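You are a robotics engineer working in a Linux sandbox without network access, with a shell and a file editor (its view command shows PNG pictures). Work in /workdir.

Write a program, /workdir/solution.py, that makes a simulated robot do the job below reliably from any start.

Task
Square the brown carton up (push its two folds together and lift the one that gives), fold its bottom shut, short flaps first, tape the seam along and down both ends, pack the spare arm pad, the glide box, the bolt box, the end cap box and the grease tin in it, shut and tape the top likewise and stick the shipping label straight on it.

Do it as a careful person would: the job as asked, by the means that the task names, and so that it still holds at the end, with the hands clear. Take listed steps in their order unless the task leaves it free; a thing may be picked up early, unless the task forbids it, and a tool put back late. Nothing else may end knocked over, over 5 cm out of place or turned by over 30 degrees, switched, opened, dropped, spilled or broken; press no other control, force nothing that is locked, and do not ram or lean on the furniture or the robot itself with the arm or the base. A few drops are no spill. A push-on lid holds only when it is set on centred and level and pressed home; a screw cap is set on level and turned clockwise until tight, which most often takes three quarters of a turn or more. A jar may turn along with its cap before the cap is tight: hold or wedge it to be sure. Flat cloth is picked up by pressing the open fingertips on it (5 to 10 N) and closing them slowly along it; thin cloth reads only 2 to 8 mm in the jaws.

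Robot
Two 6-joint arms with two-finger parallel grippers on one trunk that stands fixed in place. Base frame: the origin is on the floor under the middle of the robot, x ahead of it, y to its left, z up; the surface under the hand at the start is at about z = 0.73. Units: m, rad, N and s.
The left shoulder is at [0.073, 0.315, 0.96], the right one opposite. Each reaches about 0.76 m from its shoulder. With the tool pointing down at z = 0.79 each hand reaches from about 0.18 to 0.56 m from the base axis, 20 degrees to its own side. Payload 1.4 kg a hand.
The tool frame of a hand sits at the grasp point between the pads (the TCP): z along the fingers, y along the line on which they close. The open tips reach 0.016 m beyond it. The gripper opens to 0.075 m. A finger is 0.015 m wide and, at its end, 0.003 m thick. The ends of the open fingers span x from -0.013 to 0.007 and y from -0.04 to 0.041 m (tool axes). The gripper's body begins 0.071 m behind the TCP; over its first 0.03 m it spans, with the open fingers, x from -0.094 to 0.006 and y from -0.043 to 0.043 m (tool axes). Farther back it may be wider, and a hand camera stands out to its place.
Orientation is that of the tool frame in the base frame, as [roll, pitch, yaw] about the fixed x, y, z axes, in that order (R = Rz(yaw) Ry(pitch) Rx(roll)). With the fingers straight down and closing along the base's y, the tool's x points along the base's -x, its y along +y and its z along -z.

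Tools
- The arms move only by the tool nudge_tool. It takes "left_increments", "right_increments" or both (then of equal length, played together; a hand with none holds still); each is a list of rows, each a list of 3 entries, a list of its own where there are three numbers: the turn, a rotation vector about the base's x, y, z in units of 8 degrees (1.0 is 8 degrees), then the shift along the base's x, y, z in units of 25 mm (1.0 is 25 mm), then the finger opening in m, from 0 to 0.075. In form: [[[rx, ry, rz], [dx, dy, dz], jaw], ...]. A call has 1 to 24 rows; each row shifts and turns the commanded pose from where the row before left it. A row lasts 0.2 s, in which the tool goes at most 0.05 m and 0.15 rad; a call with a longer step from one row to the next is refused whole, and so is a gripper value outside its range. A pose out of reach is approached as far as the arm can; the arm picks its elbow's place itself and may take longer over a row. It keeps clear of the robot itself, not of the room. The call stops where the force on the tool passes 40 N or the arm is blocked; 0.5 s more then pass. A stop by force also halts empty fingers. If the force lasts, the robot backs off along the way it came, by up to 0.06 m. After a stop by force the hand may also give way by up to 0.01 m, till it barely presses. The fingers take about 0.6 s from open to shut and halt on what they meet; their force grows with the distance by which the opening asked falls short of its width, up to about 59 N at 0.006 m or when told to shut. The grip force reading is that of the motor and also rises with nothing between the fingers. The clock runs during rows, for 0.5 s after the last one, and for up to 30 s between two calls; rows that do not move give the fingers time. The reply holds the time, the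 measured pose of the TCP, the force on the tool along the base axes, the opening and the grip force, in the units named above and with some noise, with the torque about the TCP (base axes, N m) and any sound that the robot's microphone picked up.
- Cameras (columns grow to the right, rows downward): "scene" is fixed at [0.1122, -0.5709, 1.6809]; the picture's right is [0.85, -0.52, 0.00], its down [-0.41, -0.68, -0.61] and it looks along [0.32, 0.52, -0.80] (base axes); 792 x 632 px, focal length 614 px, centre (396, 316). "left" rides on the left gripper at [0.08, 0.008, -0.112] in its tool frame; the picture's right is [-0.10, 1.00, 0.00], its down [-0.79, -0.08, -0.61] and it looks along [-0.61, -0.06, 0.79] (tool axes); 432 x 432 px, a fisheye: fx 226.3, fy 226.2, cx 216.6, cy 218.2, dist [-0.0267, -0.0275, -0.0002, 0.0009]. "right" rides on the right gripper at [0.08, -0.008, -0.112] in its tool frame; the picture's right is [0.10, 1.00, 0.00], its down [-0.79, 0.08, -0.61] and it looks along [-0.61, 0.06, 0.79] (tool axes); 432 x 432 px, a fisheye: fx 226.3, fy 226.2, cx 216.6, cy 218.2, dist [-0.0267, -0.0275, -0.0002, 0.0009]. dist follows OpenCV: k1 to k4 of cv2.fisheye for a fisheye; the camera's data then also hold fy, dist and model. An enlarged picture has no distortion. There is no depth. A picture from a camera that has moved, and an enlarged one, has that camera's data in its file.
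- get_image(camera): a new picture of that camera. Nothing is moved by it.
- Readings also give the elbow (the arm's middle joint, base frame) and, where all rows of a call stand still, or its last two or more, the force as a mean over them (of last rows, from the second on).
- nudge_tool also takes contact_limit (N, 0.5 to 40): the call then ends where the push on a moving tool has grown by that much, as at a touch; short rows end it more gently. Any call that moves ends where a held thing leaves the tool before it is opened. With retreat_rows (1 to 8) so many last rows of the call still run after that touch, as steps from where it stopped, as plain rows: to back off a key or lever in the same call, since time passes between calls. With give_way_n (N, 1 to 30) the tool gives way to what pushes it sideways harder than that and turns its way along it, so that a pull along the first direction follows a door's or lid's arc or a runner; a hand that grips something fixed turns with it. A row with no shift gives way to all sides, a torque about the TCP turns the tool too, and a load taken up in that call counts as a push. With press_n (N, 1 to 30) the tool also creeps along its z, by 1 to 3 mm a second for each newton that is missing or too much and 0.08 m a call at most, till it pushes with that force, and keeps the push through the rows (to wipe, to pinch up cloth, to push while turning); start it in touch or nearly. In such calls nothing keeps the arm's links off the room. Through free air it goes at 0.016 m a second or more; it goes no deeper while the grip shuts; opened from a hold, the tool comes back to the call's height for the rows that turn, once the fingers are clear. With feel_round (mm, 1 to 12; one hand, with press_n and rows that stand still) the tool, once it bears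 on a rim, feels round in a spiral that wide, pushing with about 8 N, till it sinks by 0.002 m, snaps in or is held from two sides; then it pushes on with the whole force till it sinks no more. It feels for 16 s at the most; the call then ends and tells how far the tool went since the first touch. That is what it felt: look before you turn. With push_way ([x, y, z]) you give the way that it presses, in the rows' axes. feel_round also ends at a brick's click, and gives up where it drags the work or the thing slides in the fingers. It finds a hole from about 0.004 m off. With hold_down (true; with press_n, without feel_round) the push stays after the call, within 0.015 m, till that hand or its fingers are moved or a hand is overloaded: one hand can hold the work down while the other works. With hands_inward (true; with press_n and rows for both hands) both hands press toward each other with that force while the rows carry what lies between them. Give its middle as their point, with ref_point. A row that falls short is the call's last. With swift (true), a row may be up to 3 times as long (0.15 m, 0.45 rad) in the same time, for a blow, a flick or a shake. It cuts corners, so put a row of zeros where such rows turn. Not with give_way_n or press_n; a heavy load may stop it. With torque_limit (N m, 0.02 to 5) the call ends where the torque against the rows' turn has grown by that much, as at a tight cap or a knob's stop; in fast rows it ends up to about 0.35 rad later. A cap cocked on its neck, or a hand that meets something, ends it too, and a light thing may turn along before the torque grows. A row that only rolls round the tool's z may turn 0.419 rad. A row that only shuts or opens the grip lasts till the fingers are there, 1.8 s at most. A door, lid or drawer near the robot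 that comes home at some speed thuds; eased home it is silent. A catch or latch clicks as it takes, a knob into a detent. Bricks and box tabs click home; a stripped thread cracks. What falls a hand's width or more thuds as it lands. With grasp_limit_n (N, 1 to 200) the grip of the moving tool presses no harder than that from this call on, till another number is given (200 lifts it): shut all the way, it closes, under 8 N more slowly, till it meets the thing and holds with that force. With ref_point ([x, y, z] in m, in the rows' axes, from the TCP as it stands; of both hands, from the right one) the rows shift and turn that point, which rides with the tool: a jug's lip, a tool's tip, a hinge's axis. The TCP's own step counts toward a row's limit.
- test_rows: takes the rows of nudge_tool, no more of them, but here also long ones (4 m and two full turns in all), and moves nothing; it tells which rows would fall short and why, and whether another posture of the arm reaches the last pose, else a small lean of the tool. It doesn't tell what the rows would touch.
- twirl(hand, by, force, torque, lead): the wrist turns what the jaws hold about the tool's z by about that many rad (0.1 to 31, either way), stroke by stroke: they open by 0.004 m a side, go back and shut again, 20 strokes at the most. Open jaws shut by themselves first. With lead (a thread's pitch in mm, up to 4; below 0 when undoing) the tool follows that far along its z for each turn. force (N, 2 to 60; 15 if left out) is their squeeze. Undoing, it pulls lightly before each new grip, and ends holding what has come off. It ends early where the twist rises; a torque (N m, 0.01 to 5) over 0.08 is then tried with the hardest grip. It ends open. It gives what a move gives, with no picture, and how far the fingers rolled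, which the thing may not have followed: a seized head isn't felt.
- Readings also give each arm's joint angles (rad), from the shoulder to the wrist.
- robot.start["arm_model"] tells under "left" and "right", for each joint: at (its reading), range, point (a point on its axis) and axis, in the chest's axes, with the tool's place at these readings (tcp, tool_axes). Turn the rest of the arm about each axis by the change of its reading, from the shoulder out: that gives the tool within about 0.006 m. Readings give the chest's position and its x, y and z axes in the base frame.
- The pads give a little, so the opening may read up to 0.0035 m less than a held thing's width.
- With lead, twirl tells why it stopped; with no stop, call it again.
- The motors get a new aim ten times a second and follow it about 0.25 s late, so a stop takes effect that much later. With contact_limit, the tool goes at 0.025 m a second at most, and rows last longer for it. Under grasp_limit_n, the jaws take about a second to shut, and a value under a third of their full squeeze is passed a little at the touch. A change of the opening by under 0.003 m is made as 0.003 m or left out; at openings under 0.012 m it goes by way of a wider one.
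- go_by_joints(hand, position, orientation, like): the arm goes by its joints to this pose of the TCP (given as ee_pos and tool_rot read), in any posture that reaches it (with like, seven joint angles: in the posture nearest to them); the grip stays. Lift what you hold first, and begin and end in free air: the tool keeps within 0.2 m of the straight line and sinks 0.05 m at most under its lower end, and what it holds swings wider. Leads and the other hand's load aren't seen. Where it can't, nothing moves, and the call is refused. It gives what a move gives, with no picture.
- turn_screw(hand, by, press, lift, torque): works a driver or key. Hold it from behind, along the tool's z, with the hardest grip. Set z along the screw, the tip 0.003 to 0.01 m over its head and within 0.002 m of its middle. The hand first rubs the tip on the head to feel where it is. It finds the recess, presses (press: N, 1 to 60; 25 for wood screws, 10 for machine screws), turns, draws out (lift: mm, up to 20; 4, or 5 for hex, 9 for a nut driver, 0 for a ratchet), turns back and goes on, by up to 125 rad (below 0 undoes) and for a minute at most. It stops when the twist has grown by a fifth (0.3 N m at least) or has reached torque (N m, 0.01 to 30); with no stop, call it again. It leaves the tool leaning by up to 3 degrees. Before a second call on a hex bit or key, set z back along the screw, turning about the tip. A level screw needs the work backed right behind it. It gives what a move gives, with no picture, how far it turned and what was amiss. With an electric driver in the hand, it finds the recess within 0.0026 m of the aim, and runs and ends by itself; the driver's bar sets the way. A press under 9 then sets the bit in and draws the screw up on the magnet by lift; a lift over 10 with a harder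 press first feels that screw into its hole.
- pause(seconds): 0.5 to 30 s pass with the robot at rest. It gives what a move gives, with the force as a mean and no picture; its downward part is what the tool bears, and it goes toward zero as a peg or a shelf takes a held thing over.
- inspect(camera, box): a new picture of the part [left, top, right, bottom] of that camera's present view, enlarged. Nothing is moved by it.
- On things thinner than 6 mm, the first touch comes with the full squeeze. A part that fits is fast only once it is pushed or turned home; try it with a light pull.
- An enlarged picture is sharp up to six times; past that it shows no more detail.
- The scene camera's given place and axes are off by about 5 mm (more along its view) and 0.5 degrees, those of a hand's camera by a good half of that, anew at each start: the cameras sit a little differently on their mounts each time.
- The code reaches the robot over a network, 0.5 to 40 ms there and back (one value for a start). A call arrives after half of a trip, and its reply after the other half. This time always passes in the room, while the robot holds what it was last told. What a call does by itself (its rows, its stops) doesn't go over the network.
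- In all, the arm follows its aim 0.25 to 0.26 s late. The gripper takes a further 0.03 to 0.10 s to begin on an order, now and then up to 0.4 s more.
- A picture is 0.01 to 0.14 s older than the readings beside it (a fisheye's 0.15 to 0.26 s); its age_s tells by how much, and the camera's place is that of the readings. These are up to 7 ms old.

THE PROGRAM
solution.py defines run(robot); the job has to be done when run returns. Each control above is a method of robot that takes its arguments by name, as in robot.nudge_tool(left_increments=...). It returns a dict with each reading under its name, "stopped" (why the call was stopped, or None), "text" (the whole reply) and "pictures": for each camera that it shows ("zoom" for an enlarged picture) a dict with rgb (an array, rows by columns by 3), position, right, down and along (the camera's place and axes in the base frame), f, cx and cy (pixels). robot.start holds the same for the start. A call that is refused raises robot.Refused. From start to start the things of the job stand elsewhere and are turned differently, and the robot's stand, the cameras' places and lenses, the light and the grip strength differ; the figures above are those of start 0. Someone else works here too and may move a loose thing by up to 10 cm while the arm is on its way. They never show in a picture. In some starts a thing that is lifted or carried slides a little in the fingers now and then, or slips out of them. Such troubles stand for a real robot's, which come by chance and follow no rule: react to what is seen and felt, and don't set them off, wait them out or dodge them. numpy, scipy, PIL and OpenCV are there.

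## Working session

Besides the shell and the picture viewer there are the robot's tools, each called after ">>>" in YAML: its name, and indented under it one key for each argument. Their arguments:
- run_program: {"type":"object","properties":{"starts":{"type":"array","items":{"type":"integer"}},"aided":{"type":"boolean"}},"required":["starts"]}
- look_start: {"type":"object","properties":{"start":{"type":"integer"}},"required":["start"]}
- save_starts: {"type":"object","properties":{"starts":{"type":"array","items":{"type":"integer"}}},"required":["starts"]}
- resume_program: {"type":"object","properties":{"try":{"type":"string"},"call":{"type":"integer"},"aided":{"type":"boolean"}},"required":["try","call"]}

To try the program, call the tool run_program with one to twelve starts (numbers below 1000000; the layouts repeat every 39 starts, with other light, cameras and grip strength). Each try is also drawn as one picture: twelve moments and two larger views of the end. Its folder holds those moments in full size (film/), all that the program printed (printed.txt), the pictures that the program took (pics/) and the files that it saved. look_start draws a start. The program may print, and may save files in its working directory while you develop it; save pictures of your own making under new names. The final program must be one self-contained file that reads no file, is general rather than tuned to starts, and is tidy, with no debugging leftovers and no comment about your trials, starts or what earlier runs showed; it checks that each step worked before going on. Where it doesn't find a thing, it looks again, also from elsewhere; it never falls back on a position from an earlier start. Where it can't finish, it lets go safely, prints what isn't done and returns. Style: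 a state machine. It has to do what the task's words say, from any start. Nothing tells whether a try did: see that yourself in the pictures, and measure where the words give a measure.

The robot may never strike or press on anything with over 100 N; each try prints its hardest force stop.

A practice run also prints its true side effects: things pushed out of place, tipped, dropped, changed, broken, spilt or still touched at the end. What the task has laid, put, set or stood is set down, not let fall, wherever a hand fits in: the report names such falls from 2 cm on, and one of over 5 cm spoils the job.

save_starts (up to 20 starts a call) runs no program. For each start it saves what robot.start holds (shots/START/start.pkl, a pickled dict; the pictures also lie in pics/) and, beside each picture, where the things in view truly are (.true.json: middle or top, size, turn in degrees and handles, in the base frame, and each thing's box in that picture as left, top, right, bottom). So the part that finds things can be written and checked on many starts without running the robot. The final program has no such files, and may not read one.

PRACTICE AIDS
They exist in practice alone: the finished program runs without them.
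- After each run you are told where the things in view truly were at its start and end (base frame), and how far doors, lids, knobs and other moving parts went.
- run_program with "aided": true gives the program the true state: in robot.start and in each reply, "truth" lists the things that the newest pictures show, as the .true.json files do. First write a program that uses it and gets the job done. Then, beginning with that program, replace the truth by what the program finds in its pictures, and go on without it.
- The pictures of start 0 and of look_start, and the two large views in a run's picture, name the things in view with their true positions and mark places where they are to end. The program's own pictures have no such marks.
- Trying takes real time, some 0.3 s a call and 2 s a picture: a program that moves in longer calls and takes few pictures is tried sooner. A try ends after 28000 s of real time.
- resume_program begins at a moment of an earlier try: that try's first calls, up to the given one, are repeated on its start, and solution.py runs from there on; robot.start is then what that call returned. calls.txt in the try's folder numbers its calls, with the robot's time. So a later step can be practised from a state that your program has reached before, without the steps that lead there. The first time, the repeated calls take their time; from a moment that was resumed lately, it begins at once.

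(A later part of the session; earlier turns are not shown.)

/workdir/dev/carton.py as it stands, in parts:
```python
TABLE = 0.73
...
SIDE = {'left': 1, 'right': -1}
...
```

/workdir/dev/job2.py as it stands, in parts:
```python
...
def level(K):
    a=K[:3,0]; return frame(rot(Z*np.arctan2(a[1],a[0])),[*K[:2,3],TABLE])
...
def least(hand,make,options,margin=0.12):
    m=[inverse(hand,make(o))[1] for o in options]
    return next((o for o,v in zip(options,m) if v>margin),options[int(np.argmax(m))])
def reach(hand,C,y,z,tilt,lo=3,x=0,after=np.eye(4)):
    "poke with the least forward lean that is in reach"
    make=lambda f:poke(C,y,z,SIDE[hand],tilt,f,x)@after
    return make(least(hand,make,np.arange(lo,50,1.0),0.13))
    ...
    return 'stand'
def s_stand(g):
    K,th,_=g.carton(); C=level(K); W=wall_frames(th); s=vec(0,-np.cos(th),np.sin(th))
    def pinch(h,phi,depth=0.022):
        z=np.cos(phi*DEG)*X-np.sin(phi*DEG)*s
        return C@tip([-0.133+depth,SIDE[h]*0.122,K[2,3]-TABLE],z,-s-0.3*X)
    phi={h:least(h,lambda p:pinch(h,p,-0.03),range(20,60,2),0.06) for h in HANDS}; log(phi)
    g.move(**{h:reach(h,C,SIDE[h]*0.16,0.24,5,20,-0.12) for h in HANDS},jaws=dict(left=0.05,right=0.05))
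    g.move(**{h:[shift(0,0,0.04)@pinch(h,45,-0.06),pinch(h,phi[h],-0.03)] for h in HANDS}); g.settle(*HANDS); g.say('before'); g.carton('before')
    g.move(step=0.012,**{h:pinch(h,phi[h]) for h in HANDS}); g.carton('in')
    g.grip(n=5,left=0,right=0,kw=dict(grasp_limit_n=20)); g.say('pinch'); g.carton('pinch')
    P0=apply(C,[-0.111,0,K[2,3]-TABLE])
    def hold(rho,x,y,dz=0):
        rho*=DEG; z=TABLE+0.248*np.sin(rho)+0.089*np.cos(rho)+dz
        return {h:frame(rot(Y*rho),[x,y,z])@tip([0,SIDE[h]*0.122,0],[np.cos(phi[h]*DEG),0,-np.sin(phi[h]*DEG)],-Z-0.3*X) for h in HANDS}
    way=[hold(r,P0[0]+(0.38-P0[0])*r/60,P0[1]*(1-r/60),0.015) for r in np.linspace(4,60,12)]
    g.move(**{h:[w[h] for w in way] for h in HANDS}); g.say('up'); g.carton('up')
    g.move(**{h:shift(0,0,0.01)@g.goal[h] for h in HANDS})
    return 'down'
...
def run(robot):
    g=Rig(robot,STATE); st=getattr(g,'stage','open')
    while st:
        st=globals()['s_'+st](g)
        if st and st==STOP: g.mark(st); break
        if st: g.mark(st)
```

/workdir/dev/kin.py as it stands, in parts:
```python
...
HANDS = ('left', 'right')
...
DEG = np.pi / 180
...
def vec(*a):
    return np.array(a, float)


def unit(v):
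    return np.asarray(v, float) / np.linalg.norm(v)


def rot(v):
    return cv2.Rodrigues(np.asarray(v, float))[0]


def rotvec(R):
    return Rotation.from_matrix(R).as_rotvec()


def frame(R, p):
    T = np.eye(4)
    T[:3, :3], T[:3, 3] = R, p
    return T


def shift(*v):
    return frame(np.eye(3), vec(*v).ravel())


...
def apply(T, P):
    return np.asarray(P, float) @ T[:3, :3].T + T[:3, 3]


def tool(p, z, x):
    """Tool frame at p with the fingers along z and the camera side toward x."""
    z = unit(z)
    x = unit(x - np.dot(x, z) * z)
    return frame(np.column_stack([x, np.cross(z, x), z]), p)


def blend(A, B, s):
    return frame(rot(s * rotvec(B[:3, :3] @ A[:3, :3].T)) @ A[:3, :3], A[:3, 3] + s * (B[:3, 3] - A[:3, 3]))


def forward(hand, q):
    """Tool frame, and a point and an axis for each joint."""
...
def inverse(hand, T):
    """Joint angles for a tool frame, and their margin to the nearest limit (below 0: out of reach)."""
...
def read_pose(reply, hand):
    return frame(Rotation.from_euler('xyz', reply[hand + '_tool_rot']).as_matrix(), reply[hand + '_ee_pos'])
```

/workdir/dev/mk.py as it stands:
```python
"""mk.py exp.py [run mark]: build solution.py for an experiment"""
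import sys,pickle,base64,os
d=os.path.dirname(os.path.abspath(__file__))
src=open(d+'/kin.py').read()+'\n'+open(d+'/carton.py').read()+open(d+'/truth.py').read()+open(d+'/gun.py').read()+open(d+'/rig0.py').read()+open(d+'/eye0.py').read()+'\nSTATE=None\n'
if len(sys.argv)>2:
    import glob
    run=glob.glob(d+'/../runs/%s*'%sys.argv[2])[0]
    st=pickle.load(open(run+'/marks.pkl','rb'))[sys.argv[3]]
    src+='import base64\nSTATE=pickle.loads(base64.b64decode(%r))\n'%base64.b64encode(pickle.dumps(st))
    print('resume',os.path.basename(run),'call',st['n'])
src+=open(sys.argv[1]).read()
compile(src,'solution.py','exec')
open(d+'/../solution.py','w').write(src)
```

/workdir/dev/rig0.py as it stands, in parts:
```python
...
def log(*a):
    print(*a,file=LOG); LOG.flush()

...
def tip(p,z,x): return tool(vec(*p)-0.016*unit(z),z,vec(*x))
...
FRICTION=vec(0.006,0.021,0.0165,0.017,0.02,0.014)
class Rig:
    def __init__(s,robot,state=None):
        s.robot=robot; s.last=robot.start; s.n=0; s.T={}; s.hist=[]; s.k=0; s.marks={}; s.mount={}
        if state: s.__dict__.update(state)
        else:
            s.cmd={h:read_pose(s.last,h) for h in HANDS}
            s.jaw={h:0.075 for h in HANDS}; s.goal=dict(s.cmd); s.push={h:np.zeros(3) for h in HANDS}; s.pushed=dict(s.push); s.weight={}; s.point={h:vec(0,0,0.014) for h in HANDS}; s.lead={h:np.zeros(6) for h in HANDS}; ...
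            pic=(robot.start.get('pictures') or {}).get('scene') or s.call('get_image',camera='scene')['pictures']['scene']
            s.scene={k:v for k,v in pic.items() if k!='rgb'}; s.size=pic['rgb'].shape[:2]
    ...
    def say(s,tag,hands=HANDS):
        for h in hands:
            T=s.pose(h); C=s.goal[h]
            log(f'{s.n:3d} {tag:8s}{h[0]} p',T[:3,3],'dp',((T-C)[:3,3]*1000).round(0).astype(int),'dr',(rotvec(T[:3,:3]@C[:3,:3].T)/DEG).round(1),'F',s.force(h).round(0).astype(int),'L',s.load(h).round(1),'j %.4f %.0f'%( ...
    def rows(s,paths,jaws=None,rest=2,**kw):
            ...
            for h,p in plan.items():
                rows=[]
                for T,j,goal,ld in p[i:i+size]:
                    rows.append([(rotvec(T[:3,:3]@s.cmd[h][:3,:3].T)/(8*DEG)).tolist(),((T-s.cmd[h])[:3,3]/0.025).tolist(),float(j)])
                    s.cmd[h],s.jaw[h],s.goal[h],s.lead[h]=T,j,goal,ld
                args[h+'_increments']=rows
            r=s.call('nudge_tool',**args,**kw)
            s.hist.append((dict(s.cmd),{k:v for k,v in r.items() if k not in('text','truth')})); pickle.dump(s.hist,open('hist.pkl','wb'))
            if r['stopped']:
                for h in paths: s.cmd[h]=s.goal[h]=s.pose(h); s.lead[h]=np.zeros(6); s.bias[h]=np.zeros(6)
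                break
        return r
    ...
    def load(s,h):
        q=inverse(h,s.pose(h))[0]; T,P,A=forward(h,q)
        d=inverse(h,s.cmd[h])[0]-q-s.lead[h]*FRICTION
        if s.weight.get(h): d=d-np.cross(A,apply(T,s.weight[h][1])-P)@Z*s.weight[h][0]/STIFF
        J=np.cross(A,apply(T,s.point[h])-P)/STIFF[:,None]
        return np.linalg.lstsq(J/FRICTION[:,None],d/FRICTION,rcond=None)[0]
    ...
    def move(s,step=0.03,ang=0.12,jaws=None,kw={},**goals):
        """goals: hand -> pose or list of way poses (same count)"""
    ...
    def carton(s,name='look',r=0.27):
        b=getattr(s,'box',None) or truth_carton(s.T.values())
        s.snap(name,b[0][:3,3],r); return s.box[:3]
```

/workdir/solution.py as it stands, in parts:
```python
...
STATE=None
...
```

```bash
cd /workdir; dev/v 4 0.4 's{0[6-9],1*,2*}*.png 2>/dev/null' | tail -n +12
```

```text
    upright [ 0.1 -1.9 -3.7] [-0.3  1.8 -0.8] open 86.5 gap -106.8 tilt 0.6 y 0.005
     s05_90 K [0.447 0.031 0.82 ] a[ 1.  0. -0.] b[-0.    1.    0.02] open 90 bot:0/0/0/-0 top:0/0/0/-0
    90 [-0.1 -0.9 -4.6] [ 0.8  2.3 -3.9] open 90.1 gap -136.0 tilt 1.1 y 0.003
MARK crease call 39
     s06_look K [ 0.45  -0.03   0.818] a[1.   0.02 0.  ] b[-0.02  1.    0.  ] open 89 bot:0/0/0/-0 top:0/0/0/-0
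     s07_leftover K [ 0.45  -0.03   0.818] a[1.   0.02 0.  ] b[-0.02  1.    0.  ] open 90 bot:0/0/0/-0 top:0/0/0/-0
 44 press   l p [ 0.448 -0.055  0.922] dp [0 2 1] dr [0.2 0.2 0. ] F [-10   6   2] L [ 0.3  0.  -6. ] j 0.0000 39
 44 press   r p [ 0.441 -0.136  0.91 ] dp [5 6 4] dr [ 1.4 -1.2  0.4] F [ 3 -2  4] L [-0.4  1.1 -4.5] j 0.0607 3
     s08_handed K [ 0.45  -0.03   0.818] a[1.   0.02 0.  ] b[-0.02  1.    0.  ] open 89 bot:0/0/0/-0 top:0/0/0/-0
     s09_112 K [0.449 0.011 0.809] a[1.   0.02 0.  ] b[-0.02  1.    0.  ] open 118 bot:0/0/0/-0 top:0/0/0/-0
 49 over    l p [0.444 0.066 0.872] dp [-1 -9 11] dr [-2.2  0.3 -0.3] F [ 6 -4  7] L [ 1.5  0.2 -5.6] j 0.0000 39
     s10_over K [0.448 0.031 0.793] a[ 1.    0.02 -0.  ] b[-0.02  1.   -0.  ] open 135 bot:0/0/0/-0 top:0/0/0/-0
     s11_free K [ 0.45  -0.051  0.816] a[ 1.    0.02 -0.  ] b[-0.02  1.    0.  ] open 75 bot:0/0/0/-0 top:0/0/0/-0
MARK stand call 53
     s12_look K [ 0.45  -0.052  0.815] a[ 1.    0.02 -0.  ] b[-0.02  1.    0.  ] open 75 bot:0/0/0/-0 top:0/0/0/-0
{'left': 20, 'right': 46}
   ! 56 nudge_tool {'left hand out of reach, approached as far as the arm can': "row 6 (row 6: the arm would meet the robot's body; short by 0.01 m and 0.087 rad)", 'right hand out of reach, approached as far as the arm
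   ! 57 nudge_tool {'left hand out of reach, approached as far as the arm can': "row 1 (row 1: the arm would meet the robot's body; short by 0.018 m and 0.105 rad)", 'right hand out of reach, approached as far as the ar
   ! 58 nudge_tool {'right hand out of reach, approached as far as the arm can': "row 1 (row 1: the arm would meet the robot's body; short by 0.018 m and 0.017 rad)"}
 58 before  l p [0.234 0.091 0.854] dp [-36  26  33] dr [ 2.7 23.4  5.6] F [ 1 -4 -1] L [ 56.5 -62.7 -11. ] j 0.0500 0
 58 before  r p [ 0.248 -0.181  0.869] dp [-31  -1  42] dr [ 0.  -1.  -0.1] F [ 3 -1  2] L [ 349.9  158.6 -402.8] j 0.0502 0
     s13_before K [ 0.45  -0.052  0.815] a[ 1.    0.02 -0.  ] b[-0.02  1.    0.  ] open 75 bot:0/0/0/-0 top:0/0/0/-0
   ! 60 nudge_tool {'right hand out of reach, approached as far as the arm can': "row 1 (row 1: the arm would meet the robot's body; short by 0.009 m and 0.0 rad)"}
     s14_in K [ 0.45  -0.052  0.815] a[ 1.    0.02 -0.  ] b[-0.02  1.    0.  ] open 75 bot:0/0/0/-0 top:0/0/0/-0
 62 pinch   l p [0.238 0.103 0.858] dp [-84  37  37] dr [ 6.9 23.2  7.3] F [0 4 0] L [ 95.9 -43.1 -55.7] j 0.0000 30
 62 pinch   r p [ 0.249 -0.181  0.869] dp [-82  -2  42] dr [ 0.2 -1.3 -0.5] F [1 0 2] L [ 390.4  169.4 -443.1] j 0.0000 27
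     s15_pinch K [ 0.45  -0.052  0.815] a[ 1.    0.02 -0.  ] b[-0.02  1.    0.  ] open 75 bot:0/0/0/-0 top:0/0/0/-0
   unreachable right 11 [0.423 0.632 0.9   1.702 0.042 0.421]
   ! 64 nudge_tool {'left hand out of reach, approached as far as the arm can': "row 16 (row 16: the arm can't take that pose from this posture; short by 0.023 m and 0.087 rad)"}
 64 up      l p [ 0.505 -0.022  0.88 ] dp [ 127 -144 -140] dr [  7.2 -17.4   1.6] F [-4  3  1] L [ 63.  -14.3 -47.8] j 0.0000 30
 64 up      r p [ 0.39  -0.134  0.749] dp [   5  -12 -271] dr [11.5 -3.7 -8.8] F [-4 -3 12] L [ 12.1 -22.6  48.2] j 0.0000 27
     s16_up K [0.584 0.004 0.754] a[0.99 0.11 0.  ] b[-0.11  0.99  0.01] open 13 bot:0/0/1/-0 top:0/0/-0/-0
   unreachable right 0 [0.407 0.998 0.24  2.161 0.109 0.393]
   ! 66 nudge_tool {'left hand out of reach, approached as far as the arm can': "row 1 (row 1: the arm can't take that pose from this posture; short by 0.012 m and 0.0 rad)"}
MARK down call 67
   unreachable right 0 [0.407 0.998 0.24  2.161 0.109 0.393]
 68 loose   l p [ 0.504 -0.022  0.887] dp [ 127 -144 -143] dr [  6.7 -17.7   1.4] F [-1  1  2] L [ 61.6 -13.6 -45.3] j 0.0000 30
 68 loose   r p [ 0.392 -0.133  0.756] dp [   8  -11 -273] dr [12.  -2.7 -8.4] F [-8 -2  2] L [ 12.8 -21.9  45. ] j 0.0000 27
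     s17_loose K [0.584 0.004 0.755] a[0.99 0.11 0.  ] b[-0.11  0.99  0.  ] open 14 bot:0/0/1/-0 top:-0/0/-0/-0
   unreachable right 0 [0.404 1.009 0.24  2.151 0.109 0.39 ]
 70 down    l p [0.495 0.004 0.815] dp [  88 -118 -180] dr [ 10.9 -13.3   1.1] F [ 10 -10   0] L [ 53.   -4.6 -39.2] j 0.0000 30
 70 down    r p [ 0.388 -0.136  0.746] dp [ -26  -14 -249] dr [15.4 -2.7 -9.9] F [ 7 -2 24] L [ 10.5 -24.6  37.2] j 0.0000 27
     s18_down K [0.585 0.002 0.751] a[ 1.    0.09 -0.  ] b[-0.09  1.    0.01] open 12 bot:0/0/1/-0 top:-0/0/-0/-0
   unreachable right 0 [0.382 1.081 0.24  2.08  0.103 0.369]
     s19_let K [0.584 0.002 0.749] a[1.   0.09 0.01] b[-0.09  1.    0.  ] open 10 bot:0/0/1/-0 top:-0/0/-1/-0
```

View /workdir/view/m.png

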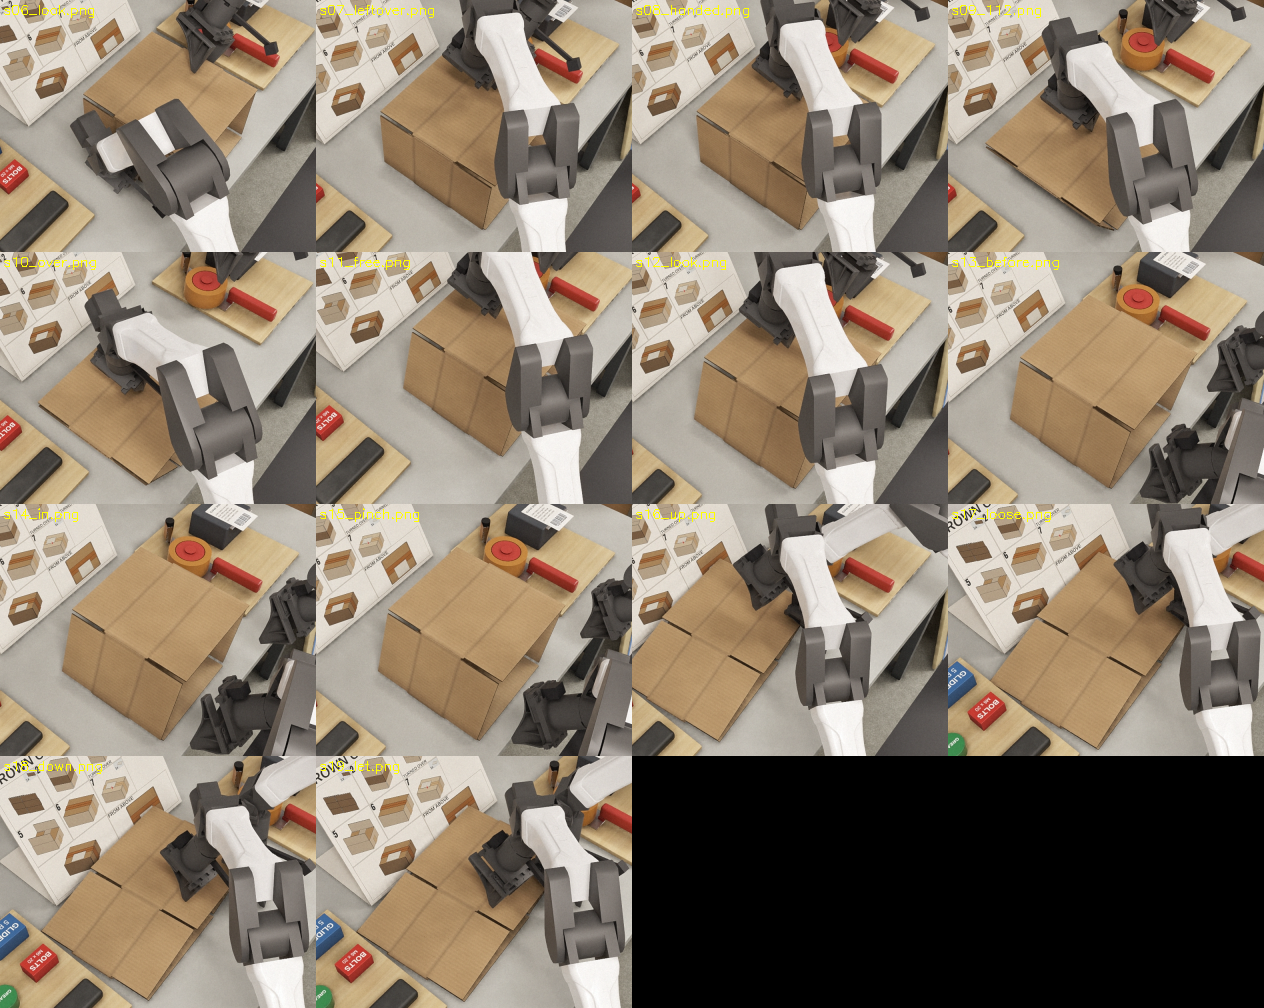

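View /workdir/runs/031_start5/film.png

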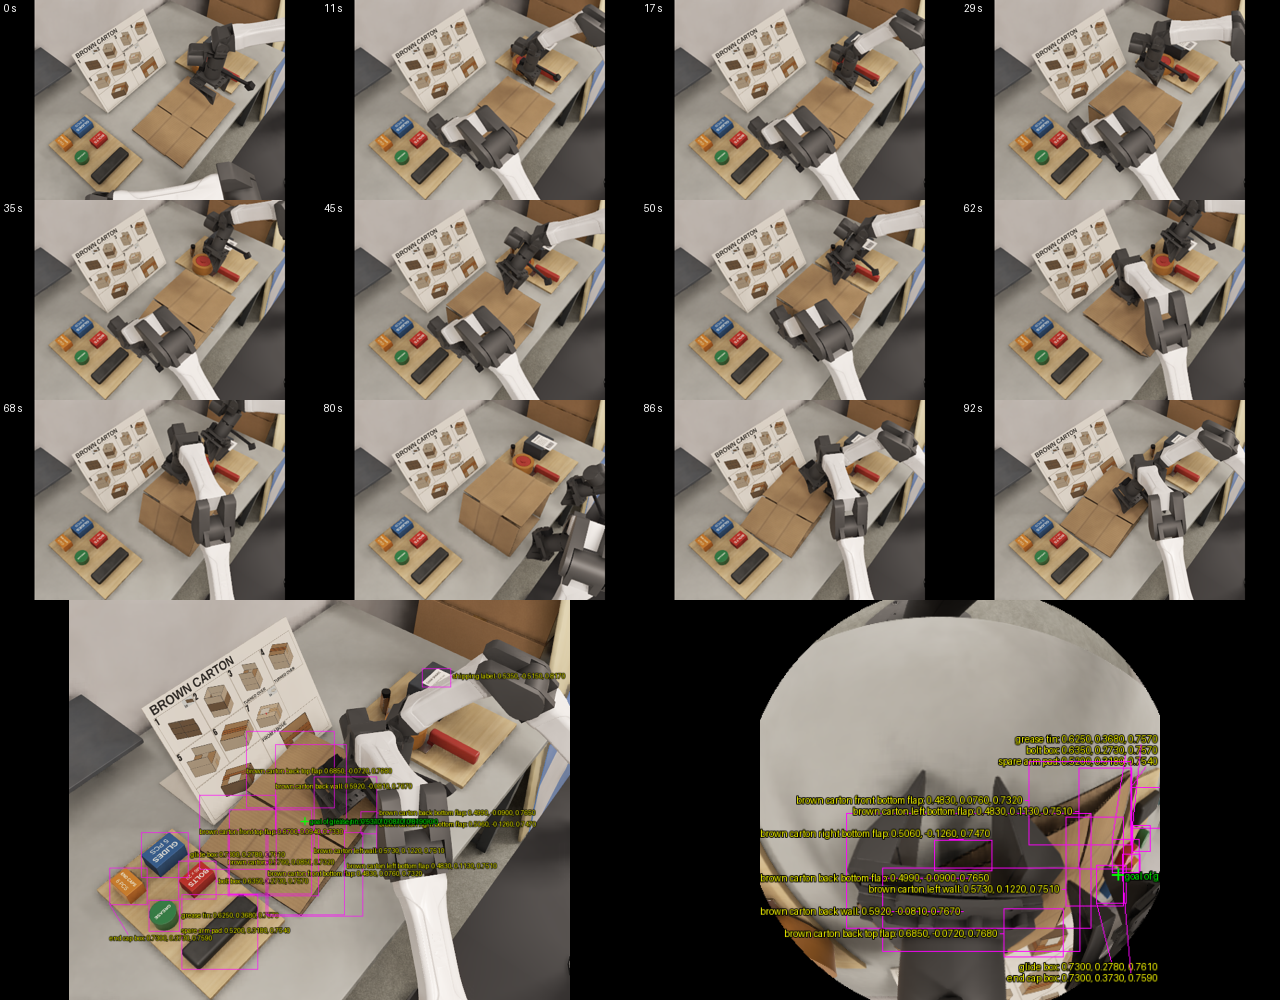

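```bash
cd /workdir; cat > dev/e12.py <<'E'
def rows_to(A,Ts):
    out=[]
    for T in Ts:
        out.append([(rotvec(T[:3,:3]@A[:3,:3].T)/(8*DEG)).tolist(),((T-A)[:3,3]/0.025).tolist(),0.05]); A=T
    return out
def run(robot):
    g=Rig(robot,STATE); rng=np.random.default_rng(0); data=[]
    h='left'; A=g.cmd[h]
    n=0
    while n<500:
        p=vec(rng.uniform(0.15,0.5),rng.uniform(-0.15,0.35),rng.uniform(0.75,1.1))
        z=unit(vec(rng.uniform(-0.2,1),rng.uniform(-0.7,0.7),rng.uniform(-1,0))); x=rot(z*rng.uniform(-1.6,1.6))@(-X-Z)
        T=tool(p,z,x); q,m=inverse(h,T)
        if m<0.05: continue
        P=forward(h,q)[1]
        if min(np.hypot(*P[4,:2]),np.hypot(*P[3,:2]),np.hypot(*apply(T,[0.095,0,-0.125])[:2]))>0.24: continue
        r=robot.test_rows(left_increments=rows_to(A,[T])); n+=1
        data.append((T,q,r['text']))
        if n<8: log(p,r)
    pickle.dump(data,open('data.pkl','wb'))
E
python3 dev/mk.py dev/e12.py
```

```text
(no output)
```

>>> run_program:
  starts: [5]
  aided: true

```text
start 5: the program ran to its end; ended at 8 s after 500 calls; force stops 0; side effects: none; picture: runs/032_start5/film.png
truly, at the start (base frame, m): brown carton middle [0.44, 0.025, 0.732], turned -90.0 degrees; spare arm pad middle [0.52, 0.318, 0.754], turned 90.0 degrees; brown carton inside top [0.395, 0.025, 0.818], turned -90.0 degrees; glide box middle [0.73, 0.278, 0.761], turned 90.0 degrees; bolt box middle [0.635, 0.273, 0.757], turned 90.0 degrees; end cap box middle [0.73, 0.373, 0.759], turned 180.0 degrees; grease tin middle [0.625, 0.368, 0.757], turned 90.0 degrees; shipping label middle [0.535, -0.515, 0.817], turned -90.0 degrees; brown carton back bottom flap middle [0.346, -0.145, 0.742], turned to 0.0 degrees (shut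 90.0, open 0.0); brown carton front bottom flap middle [0.346, 0.025, 0.732], turned to 0.0 degrees (shut 90.0, open 0.0); brown carton back wall middle [0.44, -0.145, 0.742], turned to 178.0 degrees (shut 90.0, open 0.0); brown carton left bottom flap middle [0.35, 0.06, 0.739], turned to 0.0 degrees (shut 90.0, open 0.0); brown carton left wall middle [0.44, 0.06, 0.739], turned to 2.0 degrees (shut 90.0, open 0.0); brown carton back top flap middle [0.534, -0.145, 0.742], turned to 0.0 degrees (shut 90.0, open 0.0); brown carton front top flap middle [0.534, 0.025, 0.732], turned to 0.0 degrees (shut 90.0, open 0.0); brown carton left top flap middle [0.53, 0.06, 0.739], turned to 0.0 degrees (shut 90.0, open 0.0)
truly, at the end (base frame, m): brown carton middle [0.44, 0.025, 0.732], turned -90.0 degrees; spare arm pad middle [0.52, 0.318, 0.754], turned 90.0 degrees; brown carton inside top [0.395, 0.025, 0.818], turned -90.0 degrees; glide box middle [0.73, 0.278, 0.761], turned 90.0 degrees; bolt box middle [0.635, 0.273, 0.757], turned 90.0 degrees; end cap box middle [0.73, 0.373, 0.759], turned 180.0 degrees; grease tin middle [0.625, 0.368, 0.757], turned 90.0 degrees; shipping label middle [0.535, -0.515, 0.817], turned -90.0 degrees; brown carton back bottom flap middle [0.346, -0.145, 0.742], turned to 0.0 degrees (shut 90.0, open 0.0); brown carton front bottom flap middle [0.346, 0.025, 0.732], turned to 0.0 degrees (shut 90.0, open 0.0); brown carton back wall middle [0.44, -0.145, 0.742], turned to 178.0 degrees (shut 90.0, open 0.0); brown carton left bottom flap middle [0.35, 0.06, 0.739], turned to 0.0 degrees (shut 90.0, open 0.0); brown carton left wall middle [0.44, 0.06, 0.739], turned to 2.0 degrees (shut 90.0, open 0.0); brown carton back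 top flap middle [0.534, -0.145, 0.742], turned to 0.0 degrees (shut 90.0, open 0.0); brown carton front top flap middle [0.534, 0.025, 0.732], turned to 0.0 degrees (shut 90.0, open 0.0); brown carton left top flap middle [0.53, 0.06, 0.739], turned to 0.0 degrees (shut 90.0, open 0.0)
truly, parts that move: brown carton back bottom flap turns from 90 (shut) to 0 (open) degrees: 0 at the start, 0 to 0 on the way, 0 at the end; brown carton front bottom flap turns from 90 (shut) to 0 (open) degrees: 0 at the start, 0 to 0 on the way, 0 at the end; brown carton back wall turns from 90 (shut) to 0 (open) degrees: 178 at the start, 178 to 178 on the way, 178 at the end; brown carton left bottom flap turns from 90 (shut) to 0 (open) degrees: 0 at the start, 0 to 0 on the way, 0 at the end; brown carton left wall turns from 90 (shut) to 0 (open) degrees: 2 at the start, 2 to 2 on the way, 2 at the end; brown carton back top flap turns from 90 (shut) to 0 (open) degrees: 0 at the start, 0 to 0 on the way, 0 at the end; brown carton front top flap turns from 90 (shut) to 0 (open) degrees: 0 at the start, 0 to 0 on the way, 0 at the end; brown carton left top flap turns from 90 (shut) to 0 (open) degrees: 0 at the start, 0 to 0 on the way, 0 at the end
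```

```bash
cd /workdir; cut -c1-700 runs/032*/log.txt | head -5; python3 - <<'E'
import pickle,glob,re,collections
d=pickle.load(open(glob.glob('runs/032*/data.pkl')[0],'rb'))
for k,v in collections.Counter(re.sub(r'[-\d.]+','#',t)[:260] for _,_,t in d).most_common(10): print(v,repr(k))
E
```

```text
[0.259 0.093 1.061] {'stopped': None, 'text': 'every row is in reach', 'every row is in reach': '', 'truth': [{'name': 'brown carton', 'centre': [0.44, 0.025, 0.732], 'size': [0.24, 0.101, 0.004], 'yaw': -90.0, 'tilt': 0, 'foot_top_z': [0.73, 0.733]}, {'name': 'spare arm pad', 'centre': [0.52, 0.318, 0.754], 'size': [0.16, 0.05, 0.024], 'yaw': 90.0, 'tilt': 0, 'foot_top_z': [0.742, 0.766]}, {'name': 'brown carton inside', 'top': [0.395, 0.025, 0.818], 'size': [0.228, 0.158], 'yaw': -90.0}, {'name': 'glide box', 'centre': [0.73, 0.278, 0.761], 'size': [0.075, 0.05, 0.038], 'yaw': 90.0, 'tilt': 0, 'foot_top_z': [0.742, 0.78]}, {'name': 'bolt box', 'centre': [0.635, 0.273, 0.757], 'size': [0.06
[0.358 0.019 0.887] {'stopped': None, 'text': 'every row is in reach', 'every row is in reach': '', 'truth': [{'name': 'brown carton', 'centre': [0.44, 0.025, 0.732], 'size': [0.24, 0.101, 0.004], 'yaw': -90.0, 'tilt': 0, 'foot_top_z': [0.73, 0.733]}, {'name': 'spare arm pad', 'centre': [0.52, 0.318, 0.754], 'size': [0.16, 0.05, 0.024], 'yaw': 90.0, 'tilt': 0, 'foot_top_z': [0.742, 0.766]}, {'name': 'brown carton inside', 'top': [0.395, 0.025, 0.818], 'size': [0.228, 0.158], 'yaw': -90.0}, {'name': 'glide box', 'centre': [0.73, 0.278, 0.761], 'size': [0.075, 0.05, 0.038], 'yaw': 90.0, 'tilt': 0, 'foot_top_z': [0.742, 0.78]}, {'name': 'bolt box', 'centre': [0.635, 0.273, 0.757], 'size': [0.06
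[ 0.346 -0.006  0.895] {'stopped': None, 'text': 'every row is in reach', 'every row is in reach': '', 'truth': [{'name': 'brown carton', 'centre': [0.44, 0.025, 0.732], 'size': [0.24, 0.101, 0.004], 'yaw': -90.0, 'tilt': 0, 'foot_top_z': [0.73, 0.733]}, {'name': 'spare arm pad', 'centre': [0.52, 0.318, 0.754], 'size': [0.16, 0.05, 0.024], 'yaw': 90.0, 'tilt': 0, 'foot_top_z': [0.742, 0.766]}, {'name': 'brown carton inside', 'top': [0.395, 0.025, 0.818], 'size': [0.228, 0.158], 'yaw': -90.0}, {'name': 'glide box', 'centre': [0.73, 0.278, 0.761], 'size': [0.075, 0.05, 0.038], 'yaw': 90.0, 'tilt': 0, 'foot_top_z': [0.742, 0.78]}, {'name': 'bolt box', 'centre': [0.635, 0.273, 0.757], 'size': [0
[0.3   0.094 1.092] {'stopped': None, 'text': 'every row is in reach', 'every row is in reach': '', 'truth': [{'name': 'brown carton', 'centre': [0.44, 0.025, 0.732], 'size': [0.24, 0.101, 0.004], 'yaw': -90.0, 'tilt': 0, 'foot_top_z': [0.73, 0.733]}, {'name': 'spare arm pad', 'centre': [0.52, 0.318, 0.754], 'size': [0.16, 0.05, 0.024], 'yaw': 90.0, 'tilt': 0, 'foot_top_z': [0.742, 0.766]}, {'name': 'brown carton inside', 'top': [0.395, 0.025, 0.818], 'size': [0.228, 0.158], 'yaw': -90.0}, {'name': 'glide box', 'centre': [0.73, 0.278, 0.761], 'size': [0.075, 0.05, 0.038], 'yaw': 90.0, 'tilt': 0, 'foot_top_z': [0.742, 0.78]}, {'name': 'bolt box', 'centre': [0.635, 0.273, 0.757], 'size': [0.06
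[0.218 0.139 0.961] {'stopped': None, 'text': "left hand would fall short: row 1 (row 1: the arm would meet the robot's body; short by 0.13 m and 0.524 rad; another posture of the arm reaches the last pose)", 'left hand would fall short': "row 1 (row 1: the arm would meet the robot's body; short by 0.13 m and 0.524 rad; another posture of the arm reaches the last pose)", 'truth': [{'name': 'brown carton', 'centre': [0.44, 0.025, 0.732], 'size': [0.24, 0.101, 0.004], 'yaw': -90.0, 'tilt': 0, 'foot_top_z': [0.73, 0.733]}, {'name': 'spare arm pad', 'centre': [0.52, 0.318, 0.754], 'size': [0.16, 0.05, 0.024], 'yaw': 90.0, 'tilt': 0, 'foot_top_z': [0.742, 0.766]}, {'name': 'brown carton inside', 
232 'every row is in reach'
69 "left hand would fall short: row # (row #: the arm would meet the robot's body; short by # m and # rad; no clear posture reaches the last pose from here)"
62 'left hand would fall short: row # (row #: the arm would meet the other arm; short by # m and # rad; no clear posture reaches the last pose from here; it does with the tool turned by [#, #, #] rad about the base axes)'
60 "left hand would fall short: row # (row #: the arm would meet the robot's body; short by # m and # rad; another posture of the arm reaches the last pose)"
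56 "left hand would fall short: row # (row #: the arm would meet the robot's body; short by # m and # rad; no clear posture reaches the last pose from here; it does with the tool turned by [#, #, #] rad about the base axes)"
11 'left hand would fall short: row # (row #: the arm would meet the other arm; short by # m and # rad; no clear posture reaches the last pose from here)'
6 'left hand would fall short: row # (row #: the arm would meet the other arm; short by # m and # rad; another posture of the arm reaches the last pose)'
3 'left hand would fall short: row # (row #: joint # at its end (# is at the shoulder); short by # m and # rad; another posture of the arm reaches the last pose)'
1 "left hand would fall short: row # (row #: the arm can't take that pose from this posture; short by # m and # rad; another posture of the arm reaches the last pose)"
```

```bash
cd /workdir; cat > dev/scan8.py <<'E'
exec(open('dev/kin.py').read())
import pickle,glob,re
np.set_printoptions(precision=3,suppress=True,linewidth=170)
d=pickle.load(open(glob.glob('runs/032*/data.pkl')[0],'rb')); st=pickle.load(open('shots/5/start.pkl','rb')); A=read_pose(st,'left'); B=read_pose(st,'right')
print(A[:3,3],B[:3,3])
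def pts(h,T):
    q=inverse(h,T)[0]; P=forward(h,q)[1]
    return dict(tip=apply(T,[0,0,.016]),cam=apply(T,[.09,0,-.12]),cyl=apply(T,[-.044,0,-.11]),knu=P[4],wri=P[3],elb=P[2])
rows=[]
for T,q,t in d:
    m=re.search(r"meet the robot's body; short by ([\d.]+) m and ([\d.]+) rad",t)
    if not m: continue
    L=np.linalg.norm((T-A)[:3,3]); a=np.linalg.norm(rotvec(T[:3,:3]@A[:3,:3].T)); s=1-float(m[1])/L
    if abs(s-(1-float(m[2])/a))>0.05: continue
    p=pts('left',blend(A,T,s)); rows.append(p)
print(len(rows))
for p in sorted(rows,key=lambda p:p['cam'][2])[::4]: print(' '.join('%s %s'%(k,v) for k,v in p.items() if k in('cam','knu','wri','tip')))
ok=[pts('left',T) for T,q,t in d if 'every' in t]
for k in ok[0]: 
    P=np.array([p[k] for p in ok]); i=np.argsort(np.hypot(P[:,0],P[:,1]))[:4]; print(k,P[i].round(2).tolist())
E
python3 dev/scan8.py
```

```text
[0.227 0.501 0.975] [ 0.328 -0.08   0.957]
185
tip [ 0.351 -0.04   0.81 ] cam [0.233 0.072 0.799] knu [ 0.179 -0.027  0.885] wri [0.156 0.035 0.917]
tip [0.308 0.167 0.82 ] cam [0.157 0.125 0.867] knu [0.241 0.027 0.926] wri [0.258 0.003 0.994]
tip [0.302 0.001 0.858] cam [0.153 0.066 0.869] knu [0.2   0.063 1.003] wri [0.172 0.11  1.052]
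tip [0.27  0.195 0.833] cam [0.147 0.295 0.871] knu [0.166 0.217 0.987] wri [0.125 0.249 1.04 ]
tip [0.298 0.272 0.813] cam [0.15  0.24  0.874] knu [0.236 0.24  0.987] wri [0.202 0.251 1.052]
tip [0.248 0.252 0.824] cam [0.138 0.326 0.919] knu [0.18  0.214 0.994] wri [0.155 0.232 1.062]
tip [0.213 0.427 0.871] cam [0.08  0.366 0.943] knu [0.183 0.349 1.039] wri [0.147 0.334 1.102]
tip [0.207 0.189 0.822] cam [0.162 0.281 0.949] knu [0.231 0.172 1.007] wri [0.228 0.174 1.081]
tip [0.254 0.373 0.881] cam [0.115 0.339 0.959] knu [0.215 0.278 1.038] wri [0.184 0.283 1.105]
tip [0.212 0.295 0.866] cam [0.095 0.353 0.964] knu [0.181 0.281 1.05 ] wri [0.155 0.285 1.119]
tip [0.267 0.308 0.878] cam [0.13  0.307 0.966] knu [0.223 0.235 1.045] wri [0.2   0.244 1.114]
tip [0.24  0.334 0.865] cam [0.114 0.341 0.969] knu [0.217 0.277 1.042] wri [0.194 0.28  1.112]
tip [0.204 0.382 0.888] cam [0.064 0.376 0.972] knu [0.136 0.261 1.013] wri [0.112 0.273 1.082]
tip [0.209 0.349 0.896] cam [0.067 0.364 0.975] knu [0.157 0.316 1.073] wri [0.121 0.31  1.137]
tip [ 0.178 -0.031  0.875] cam [0.074 0.043 0.977] knu [ 0.129 -0.064  1.053] wri [ 0.128 -0.057  1.127]
tip [0.256 0.365 0.927] cam [0.104 0.344 0.982] knu [0.186 0.299 1.088] wri [0.141 0.299 1.146]
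tip [0.223 0.247 0.892] cam [0.113 0.324 0.984] knu [0.177 0.236 1.074] wri [0.151 0.25  1.141]
tip [0.216 0.348 0.896] cam [0.08  0.354 0.986] knu [0.182 0.32  1.078] wri [0.152 0.315 1.146]
tip [0.208 0.321 0.898] cam [0.076 0.355 0.988] knu [0.178 0.332 1.083] wri [0.154 0.325 1.153]
tip [0.269 0.281 0.907] cam [0.128 0.283 0.989] knu [0.227 0.275 1.09 ] wri [0.195 0.28  1.157]
tip [0.219 0.351 0.89 ] cam [0.092 0.347 0.992] knu [0.188 0.263 1.052] wri [0.168 0.269 1.123]
tip [0.229 0.319 0.901] cam [0.097 0.34  0.994] knu [0.199 0.304 1.085] wri [0.17  0.303 1.154]
tip [0.228 0.36  0.917] cam [0.086 0.356 0.996] knu [0.161 0.249 1.052] wri [0.136 0.262 1.12 ]
tip [0.23  0.38  0.899] cam [0.107 0.343 0.999] knu [0.215 0.376 1.086] wri [0.194 0.366 1.156]
tip [0.219 0.326 0.887] cam [0.101 0.336 1.   ] knu [0.209 0.272 1.066] wri [0.192 0.275 1.138]
tip [0.221 0.358 0.899] cam [0.095 0.343 1.001] knu [0.209 0.324 1.083] wri [0.186 0.321 1.153]
tip [0.225 0.35  0.906] cam [0.095 0.34  1.003] knu [0.203 0.293 1.082] wri [0.177 0.294 1.152]
tip [0.201 0.39  0.883] cam [0.1   0.35  1.004] knu [0.222 0.381 1.069] wri [0.212 0.376 1.142]
tip [0.247 0.321 0.926] cam [0.104 0.331 1.005] knu [0.2   0.31  1.107] wri [0.165 0.307 1.173]
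tip [0.249 0.3   0.918] cam [0.113 0.314 1.006] knu [0.205 0.25  1.093] wri [0.178 0.26  1.161]
tip [0.201 0.303 0.909] cam [0.079 0.342 1.009] knu [0.179 0.29  1.094] wri [0.155 0.292 1.164]
tip [0.235 0.328 0.903] cam [0.115 0.321 1.013] knu [0.234 0.307 1.089] wri [0.216 0.307 1.161]
tip [0.233 0.332 0.955] cam [0.081 0.335 1.014] knu [0.164 0.333 1.129] wri [0.124 0.32  1.19 ]
tip [0.221 0.284 0.892] cam [0.117 0.314 1.015] knu [0.238 0.277 1.079] wri [0.228 0.278 1.152]
tip [0.196 0.3   0.976] cam [0.066 0.39  1.017] knu [0.084 0.302 1.127] wri [0.032 0.297 1.179]
tip [0.234 0.302 0.901] cam [0.122 0.293 1.019] knu [0.233 0.354 1.081] wri [0.222 0.35  1.154]
tip [0.224 0.341 0.906] cam [0.108 0.331 1.02 ] knu [0.227 0.358 1.092] wri [0.214 0.353 1.165]
tip [0.222 0.315 0.938] cam [0.084 0.337 1.022] knu [0.187 0.354 1.118] wri [0.166 0.345 1.188]
tip [0.243 0.278 0.992] cam [0.087 0.314 1.024] knu [0.139 0.269 1.148] wri [0.091 0.288 1.201]
tip [0.205 0.271 0.946] cam [0.077 0.332 1.026] knu [0.162 0.282 1.128] wri [0.129 0.288 1.194]
tip [0.227 0.332 0.929] cam [0.098 0.322 1.029] knu [0.211 0.32  1.115] wri [0.187 0.317 1.185]
tip [0.208 0.323 0.9  ] cam [0.113 0.306 1.031] knu [0.245 0.305 1.083] wri [0.241 0.305 1.157]
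tip [0.226 0.301 0.927] cam [0.102 0.309 1.032] knu [0.218 0.323 1.112] wri [0.199 0.321 1.184]
tip [0.22  0.298 0.93 ] cam [0.097 0.314 1.036] knu [0.212 0.353 1.109] wri [0.199 0.348 1.182]
tip [0.23  0.291 0.948] cam [0.095 0.301 1.039] knu [0.172 0.201 1.102] wri [0.162 0.21  1.175]
tip [0.2   0.332 0.945] cam [0.072 0.361 1.041] knu [0.136 0.25  1.101] wri [0.117 0.263 1.171]
tip [0.199 0.301 0.973] cam [0.072 0.314 1.075] knu [0.162 0.415 1.117] wri [0.168 0.422 1.191]
tip [[0.16, -0.01, 1.02], [0.16, 0.03, 1.04], [0.17, 0.03, 1.05], [0.17, -0.03, 1.07]]
cam [[0.01, -0.0, 1.05], [0.04, -0.02, 1.03], [0.03, 0.04, 0.98], [0.04, 0.02, 1.07]]
cyl [[0.09, 0.02, 1.08], [0.09, -0.06, 1.09], [0.11, -0.01, 1.19], [0.11, 0.04, 1.14]]
knu [[0.04, 0.03, 1.1], [0.04, -0.03, 1.09], [0.07, -0.01, 1.09], [0.07, 0.01, 1.22]]
wri [[0.04, 0.04, 1.09], [0.06, 0.02, 1.16], [0.04, 0.06, 1.16], [0.08, 0.0, 1.15]]
elb [[0.07, 0.14, 1.18], [0.1, 0.12, 1.17], [0.11, 0.12, 1.17], [0.1, 0.14, 1.18]]
```

```bash
cd /workdir
python3 - <<'E'
s=open('dev/rig0.py').read()
s=s.replace("""            if r['stopped']:
""","""            if any('out of reach' in k and 'short by 0.00' not in str(v) for k,v in r.items()) and STRICT: log(r['text'][:600]); raise Abort()
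            if r['stopped']:
""").replace("class Rig:","STRICT=True\nclass Abort(Exception): pass\nclass Rig:")
open('dev/rig0.py','w').write(s)
s=open('dev/job2.py').read()
s=s.replace("""def s_stand(g):
""","""def s_stand(g):
    K,th,_=g.carton(); C=level(K); y=-0.085*np.cos(th); D=frame(np.eye(3),[0.55,C[1,3],TABLE]); D[:3,:3]=rot(Z*np.arctan2(C[1,3],0.55))
    def pusher(h,C,x,z): return least_pose(h,lambda f:C@tip([x,y+SIDE[h]*0.085,z],[np.tan(f*DEG),-SIDE[h]*0.25,-1],-X),range(15,45))
    g.move(**{h:pusher(h,C,-0.17,0.22) for h in HANDS},jaws=dict(left=0,right=0)); g.move(**{h:pusher(h,C,-0.165,0.16) for h in HANDS})
    g.move(step=0.015,**{h:[pusher(h,C,-0.145,0.16),pusher(h,D,-0.145,0.16)] for h in HANDS}); g.carton('pushed')
    return 'pinch'
def least_pose(h,make,options,margin=0.1): return make(least(h,make,options,margin))
def s_pinch(g):
""").replace("""    g.move(**{h:reach(h,C,SIDE[h]*0.16,0.24,5,20,-0.12) for h in HANDS},jaws=dict(left=0.05,right=0.05))
    g.move(**{h:[shift(0,0,0.04)@pinch(h,45,-0.06),pinch(h,phi[h],-0.03)] for h in HANDS})""","""    g.move(**{h:[shift(0,0,0.05)@pinch(h,45,-0.04),pinch(h,phi[h],-0.015)] for h in HANDS},jaws=dict(left=0.05,right=0.05))""").replace("pinch(h,p,-0.03),range(20","pinch(h,p,-0.015),range(24")
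s=s.replace("(0.38-P0[0])*r/60,P0[1]*(1-r/60),0.015) for r in np.linspace(4,60,12)","(0.40-P0[0])*r/52,P0[1]*(1-r/52),0.015) for r in np.linspace(4,52,12)")
s=s.replace("        st=globals()['s_'+st](g)\n","        try: st=globals()['s_'+st](g)\n        except Abort: g.say('abort'); g.carton('abort'); return\n")
open('dev/job2.py','w').write(s)
E
python3 dev/mk.py dev/job2.py 031 stand
```

```text
resume 031_start5 call 53
```

>>> resume_program:
  try: "031_start5"
  call: 53
  aided: true

```text
start 5: the program ran to its end; ended at 102 s after 25 calls; force stops 0; side effects: spares carton back bottom is still touched; picture: runs/033_start5/film.png
truly, at the start (base frame, m): brown carton middle [0.44, 0.025, 0.732], turned -90.0 degrees; spare arm pad middle [0.52, 0.318, 0.754], turned 90.0 degrees; brown carton inside top [0.395, 0.025, 0.818], turned -90.0 degrees; glide box middle [0.73, 0.278, 0.761], turned 90.0 degrees; bolt box middle [0.635, 0.273, 0.757], turned 90.0 degrees; end cap box middle [0.73, 0.373, 0.759], turned 180.0 degrees; grease tin middle [0.625, 0.368, 0.757], turned 90.0 degrees; shipping label middle [0.535, -0.515, 0.817], turned -90.0 degrees; brown carton back bottom flap middle [0.346, -0.145, 0.742], turned to 0.0 degrees (shut 90.0, open 0.0); brown carton front bottom flap middle [0.346, 0.025, 0.732], turned to 0.0 degrees (shut 90.0, open 0.0); brown carton back wall middle [0.44, -0.145, 0.742], turned to 178.0 degrees (shut 90.0, open 0.0); brown carton left bottom flap middle [0.35, 0.06, 0.739], turned to 0.0 degrees (shut 90.0, open 0.0); brown carton left wall middle [0.44, 0.06, 0.739], turned to 2.0 degrees (shut 90.0, open 0.0); brown carton back top flap middle [0.534, -0.145, 0.742], turned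 to 0.0 degrees (shut 90.0, open 0.0); brown carton front top flap middle [0.534, 0.025, 0.732], turned to 0.0 degrees (shut 90.0, open 0.0); brown carton left top flap middle [0.53, 0.06, 0.739], turned to 0.0 degrees (shut 90.0, open 0.0)
truly, at the end (base frame, m): brown carton middle [0.425, -0.001, 0.838], turned -88.0 degrees; spare arm pad middle [0.52, 0.318, 0.754], turned 90.0 degrees; brown carton inside top [0.469, 0.0, 0.925], turned -88.0 degrees; glide box middle [0.73, 0.278, 0.761], turned 90.0 degrees; bolt box middle [0.635, 0.273, 0.757], turned 90.0 degrees; end cap box middle [0.73, 0.373, 0.759], turned 180.0 degrees; grease tin middle [0.625, 0.368, 0.757], turned 90.0 degrees; shipping label middle [0.535, -0.515, 0.817], turned -90.0 degrees; brown carton left bottom flap middle [0.439, 0.118, 0.962], turned to -1.4 degrees (shut 90.0, open 0.0); brown carton right bottom flap middle [0.446, -0.126, 0.962], turned to 1.1 degrees (shut 90.0, open 0.0); brown carton left wall middle [0.492, 0.118, 0.889], turned to 86.6 degrees (shut 90.0, open 0.0); brown carton right wall middle [0.499, -0.126, 0.889], turned to 86.6 degrees (shut 90.0, open 0.0); brown carton back bottom flap middle [0.509, -0.008, 1.015], turned to 1.6 degrees (shut 90.0, open 0.0); brown carton front bottom flap middle [0.37, -0.002, 0.914], turned to 0.1 degrees (shut 90.0, open 0.0); brown carton back wall middle [0.565, -0.007, 0.94], turned to 93.4 degrees (shut 90.0, open 0.0); brown carton left top flap middle [0.545, 0.119, 0.816], turned to 0.0 degrees (shut 90.0, open 0.0)
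truly, parts that move: brown carton back bottom flap turns from 90 (shut) to 0 (open) degrees: 0 at the start, 0 to 1.6 on the way, 1.6 at the end; brown carton front bottom flap turns from 90 (shut) to 0 (open) degrees: 0 at the start, 0 to 0.1 on the way, 0.1 at the end; brown carton back wall turns from 90 (shut) to 0 (open) degrees: 178 at the start, 45 to 178 on the way, 93.4 at the end; brown carton left bottom flap turns from 90 (shut) to 0 (open) degrees: 0 at the start, -1.6 to 0.6 on the way, -1.4 at the end; brown carton left wall turns from 90 (shut) to 0 (open) degrees: 2 at the start, 2 to 135 on the way, 86.6 at the end; brown carton back top flap turns from 90 (shut) to 0 (open) degrees: 0 at the start, 0 to 0 on the way, 0 at the end; brown carton front top flap turns from 90 (shut) to 0 (open) degrees: 0 at the start, 0 to 0 on the way, 0 at the end; brown carton left top flap turns from 90 (shut) to 0 (open) degrees: 0 at the start, 0 to 0 on the way, 0 at the end
```

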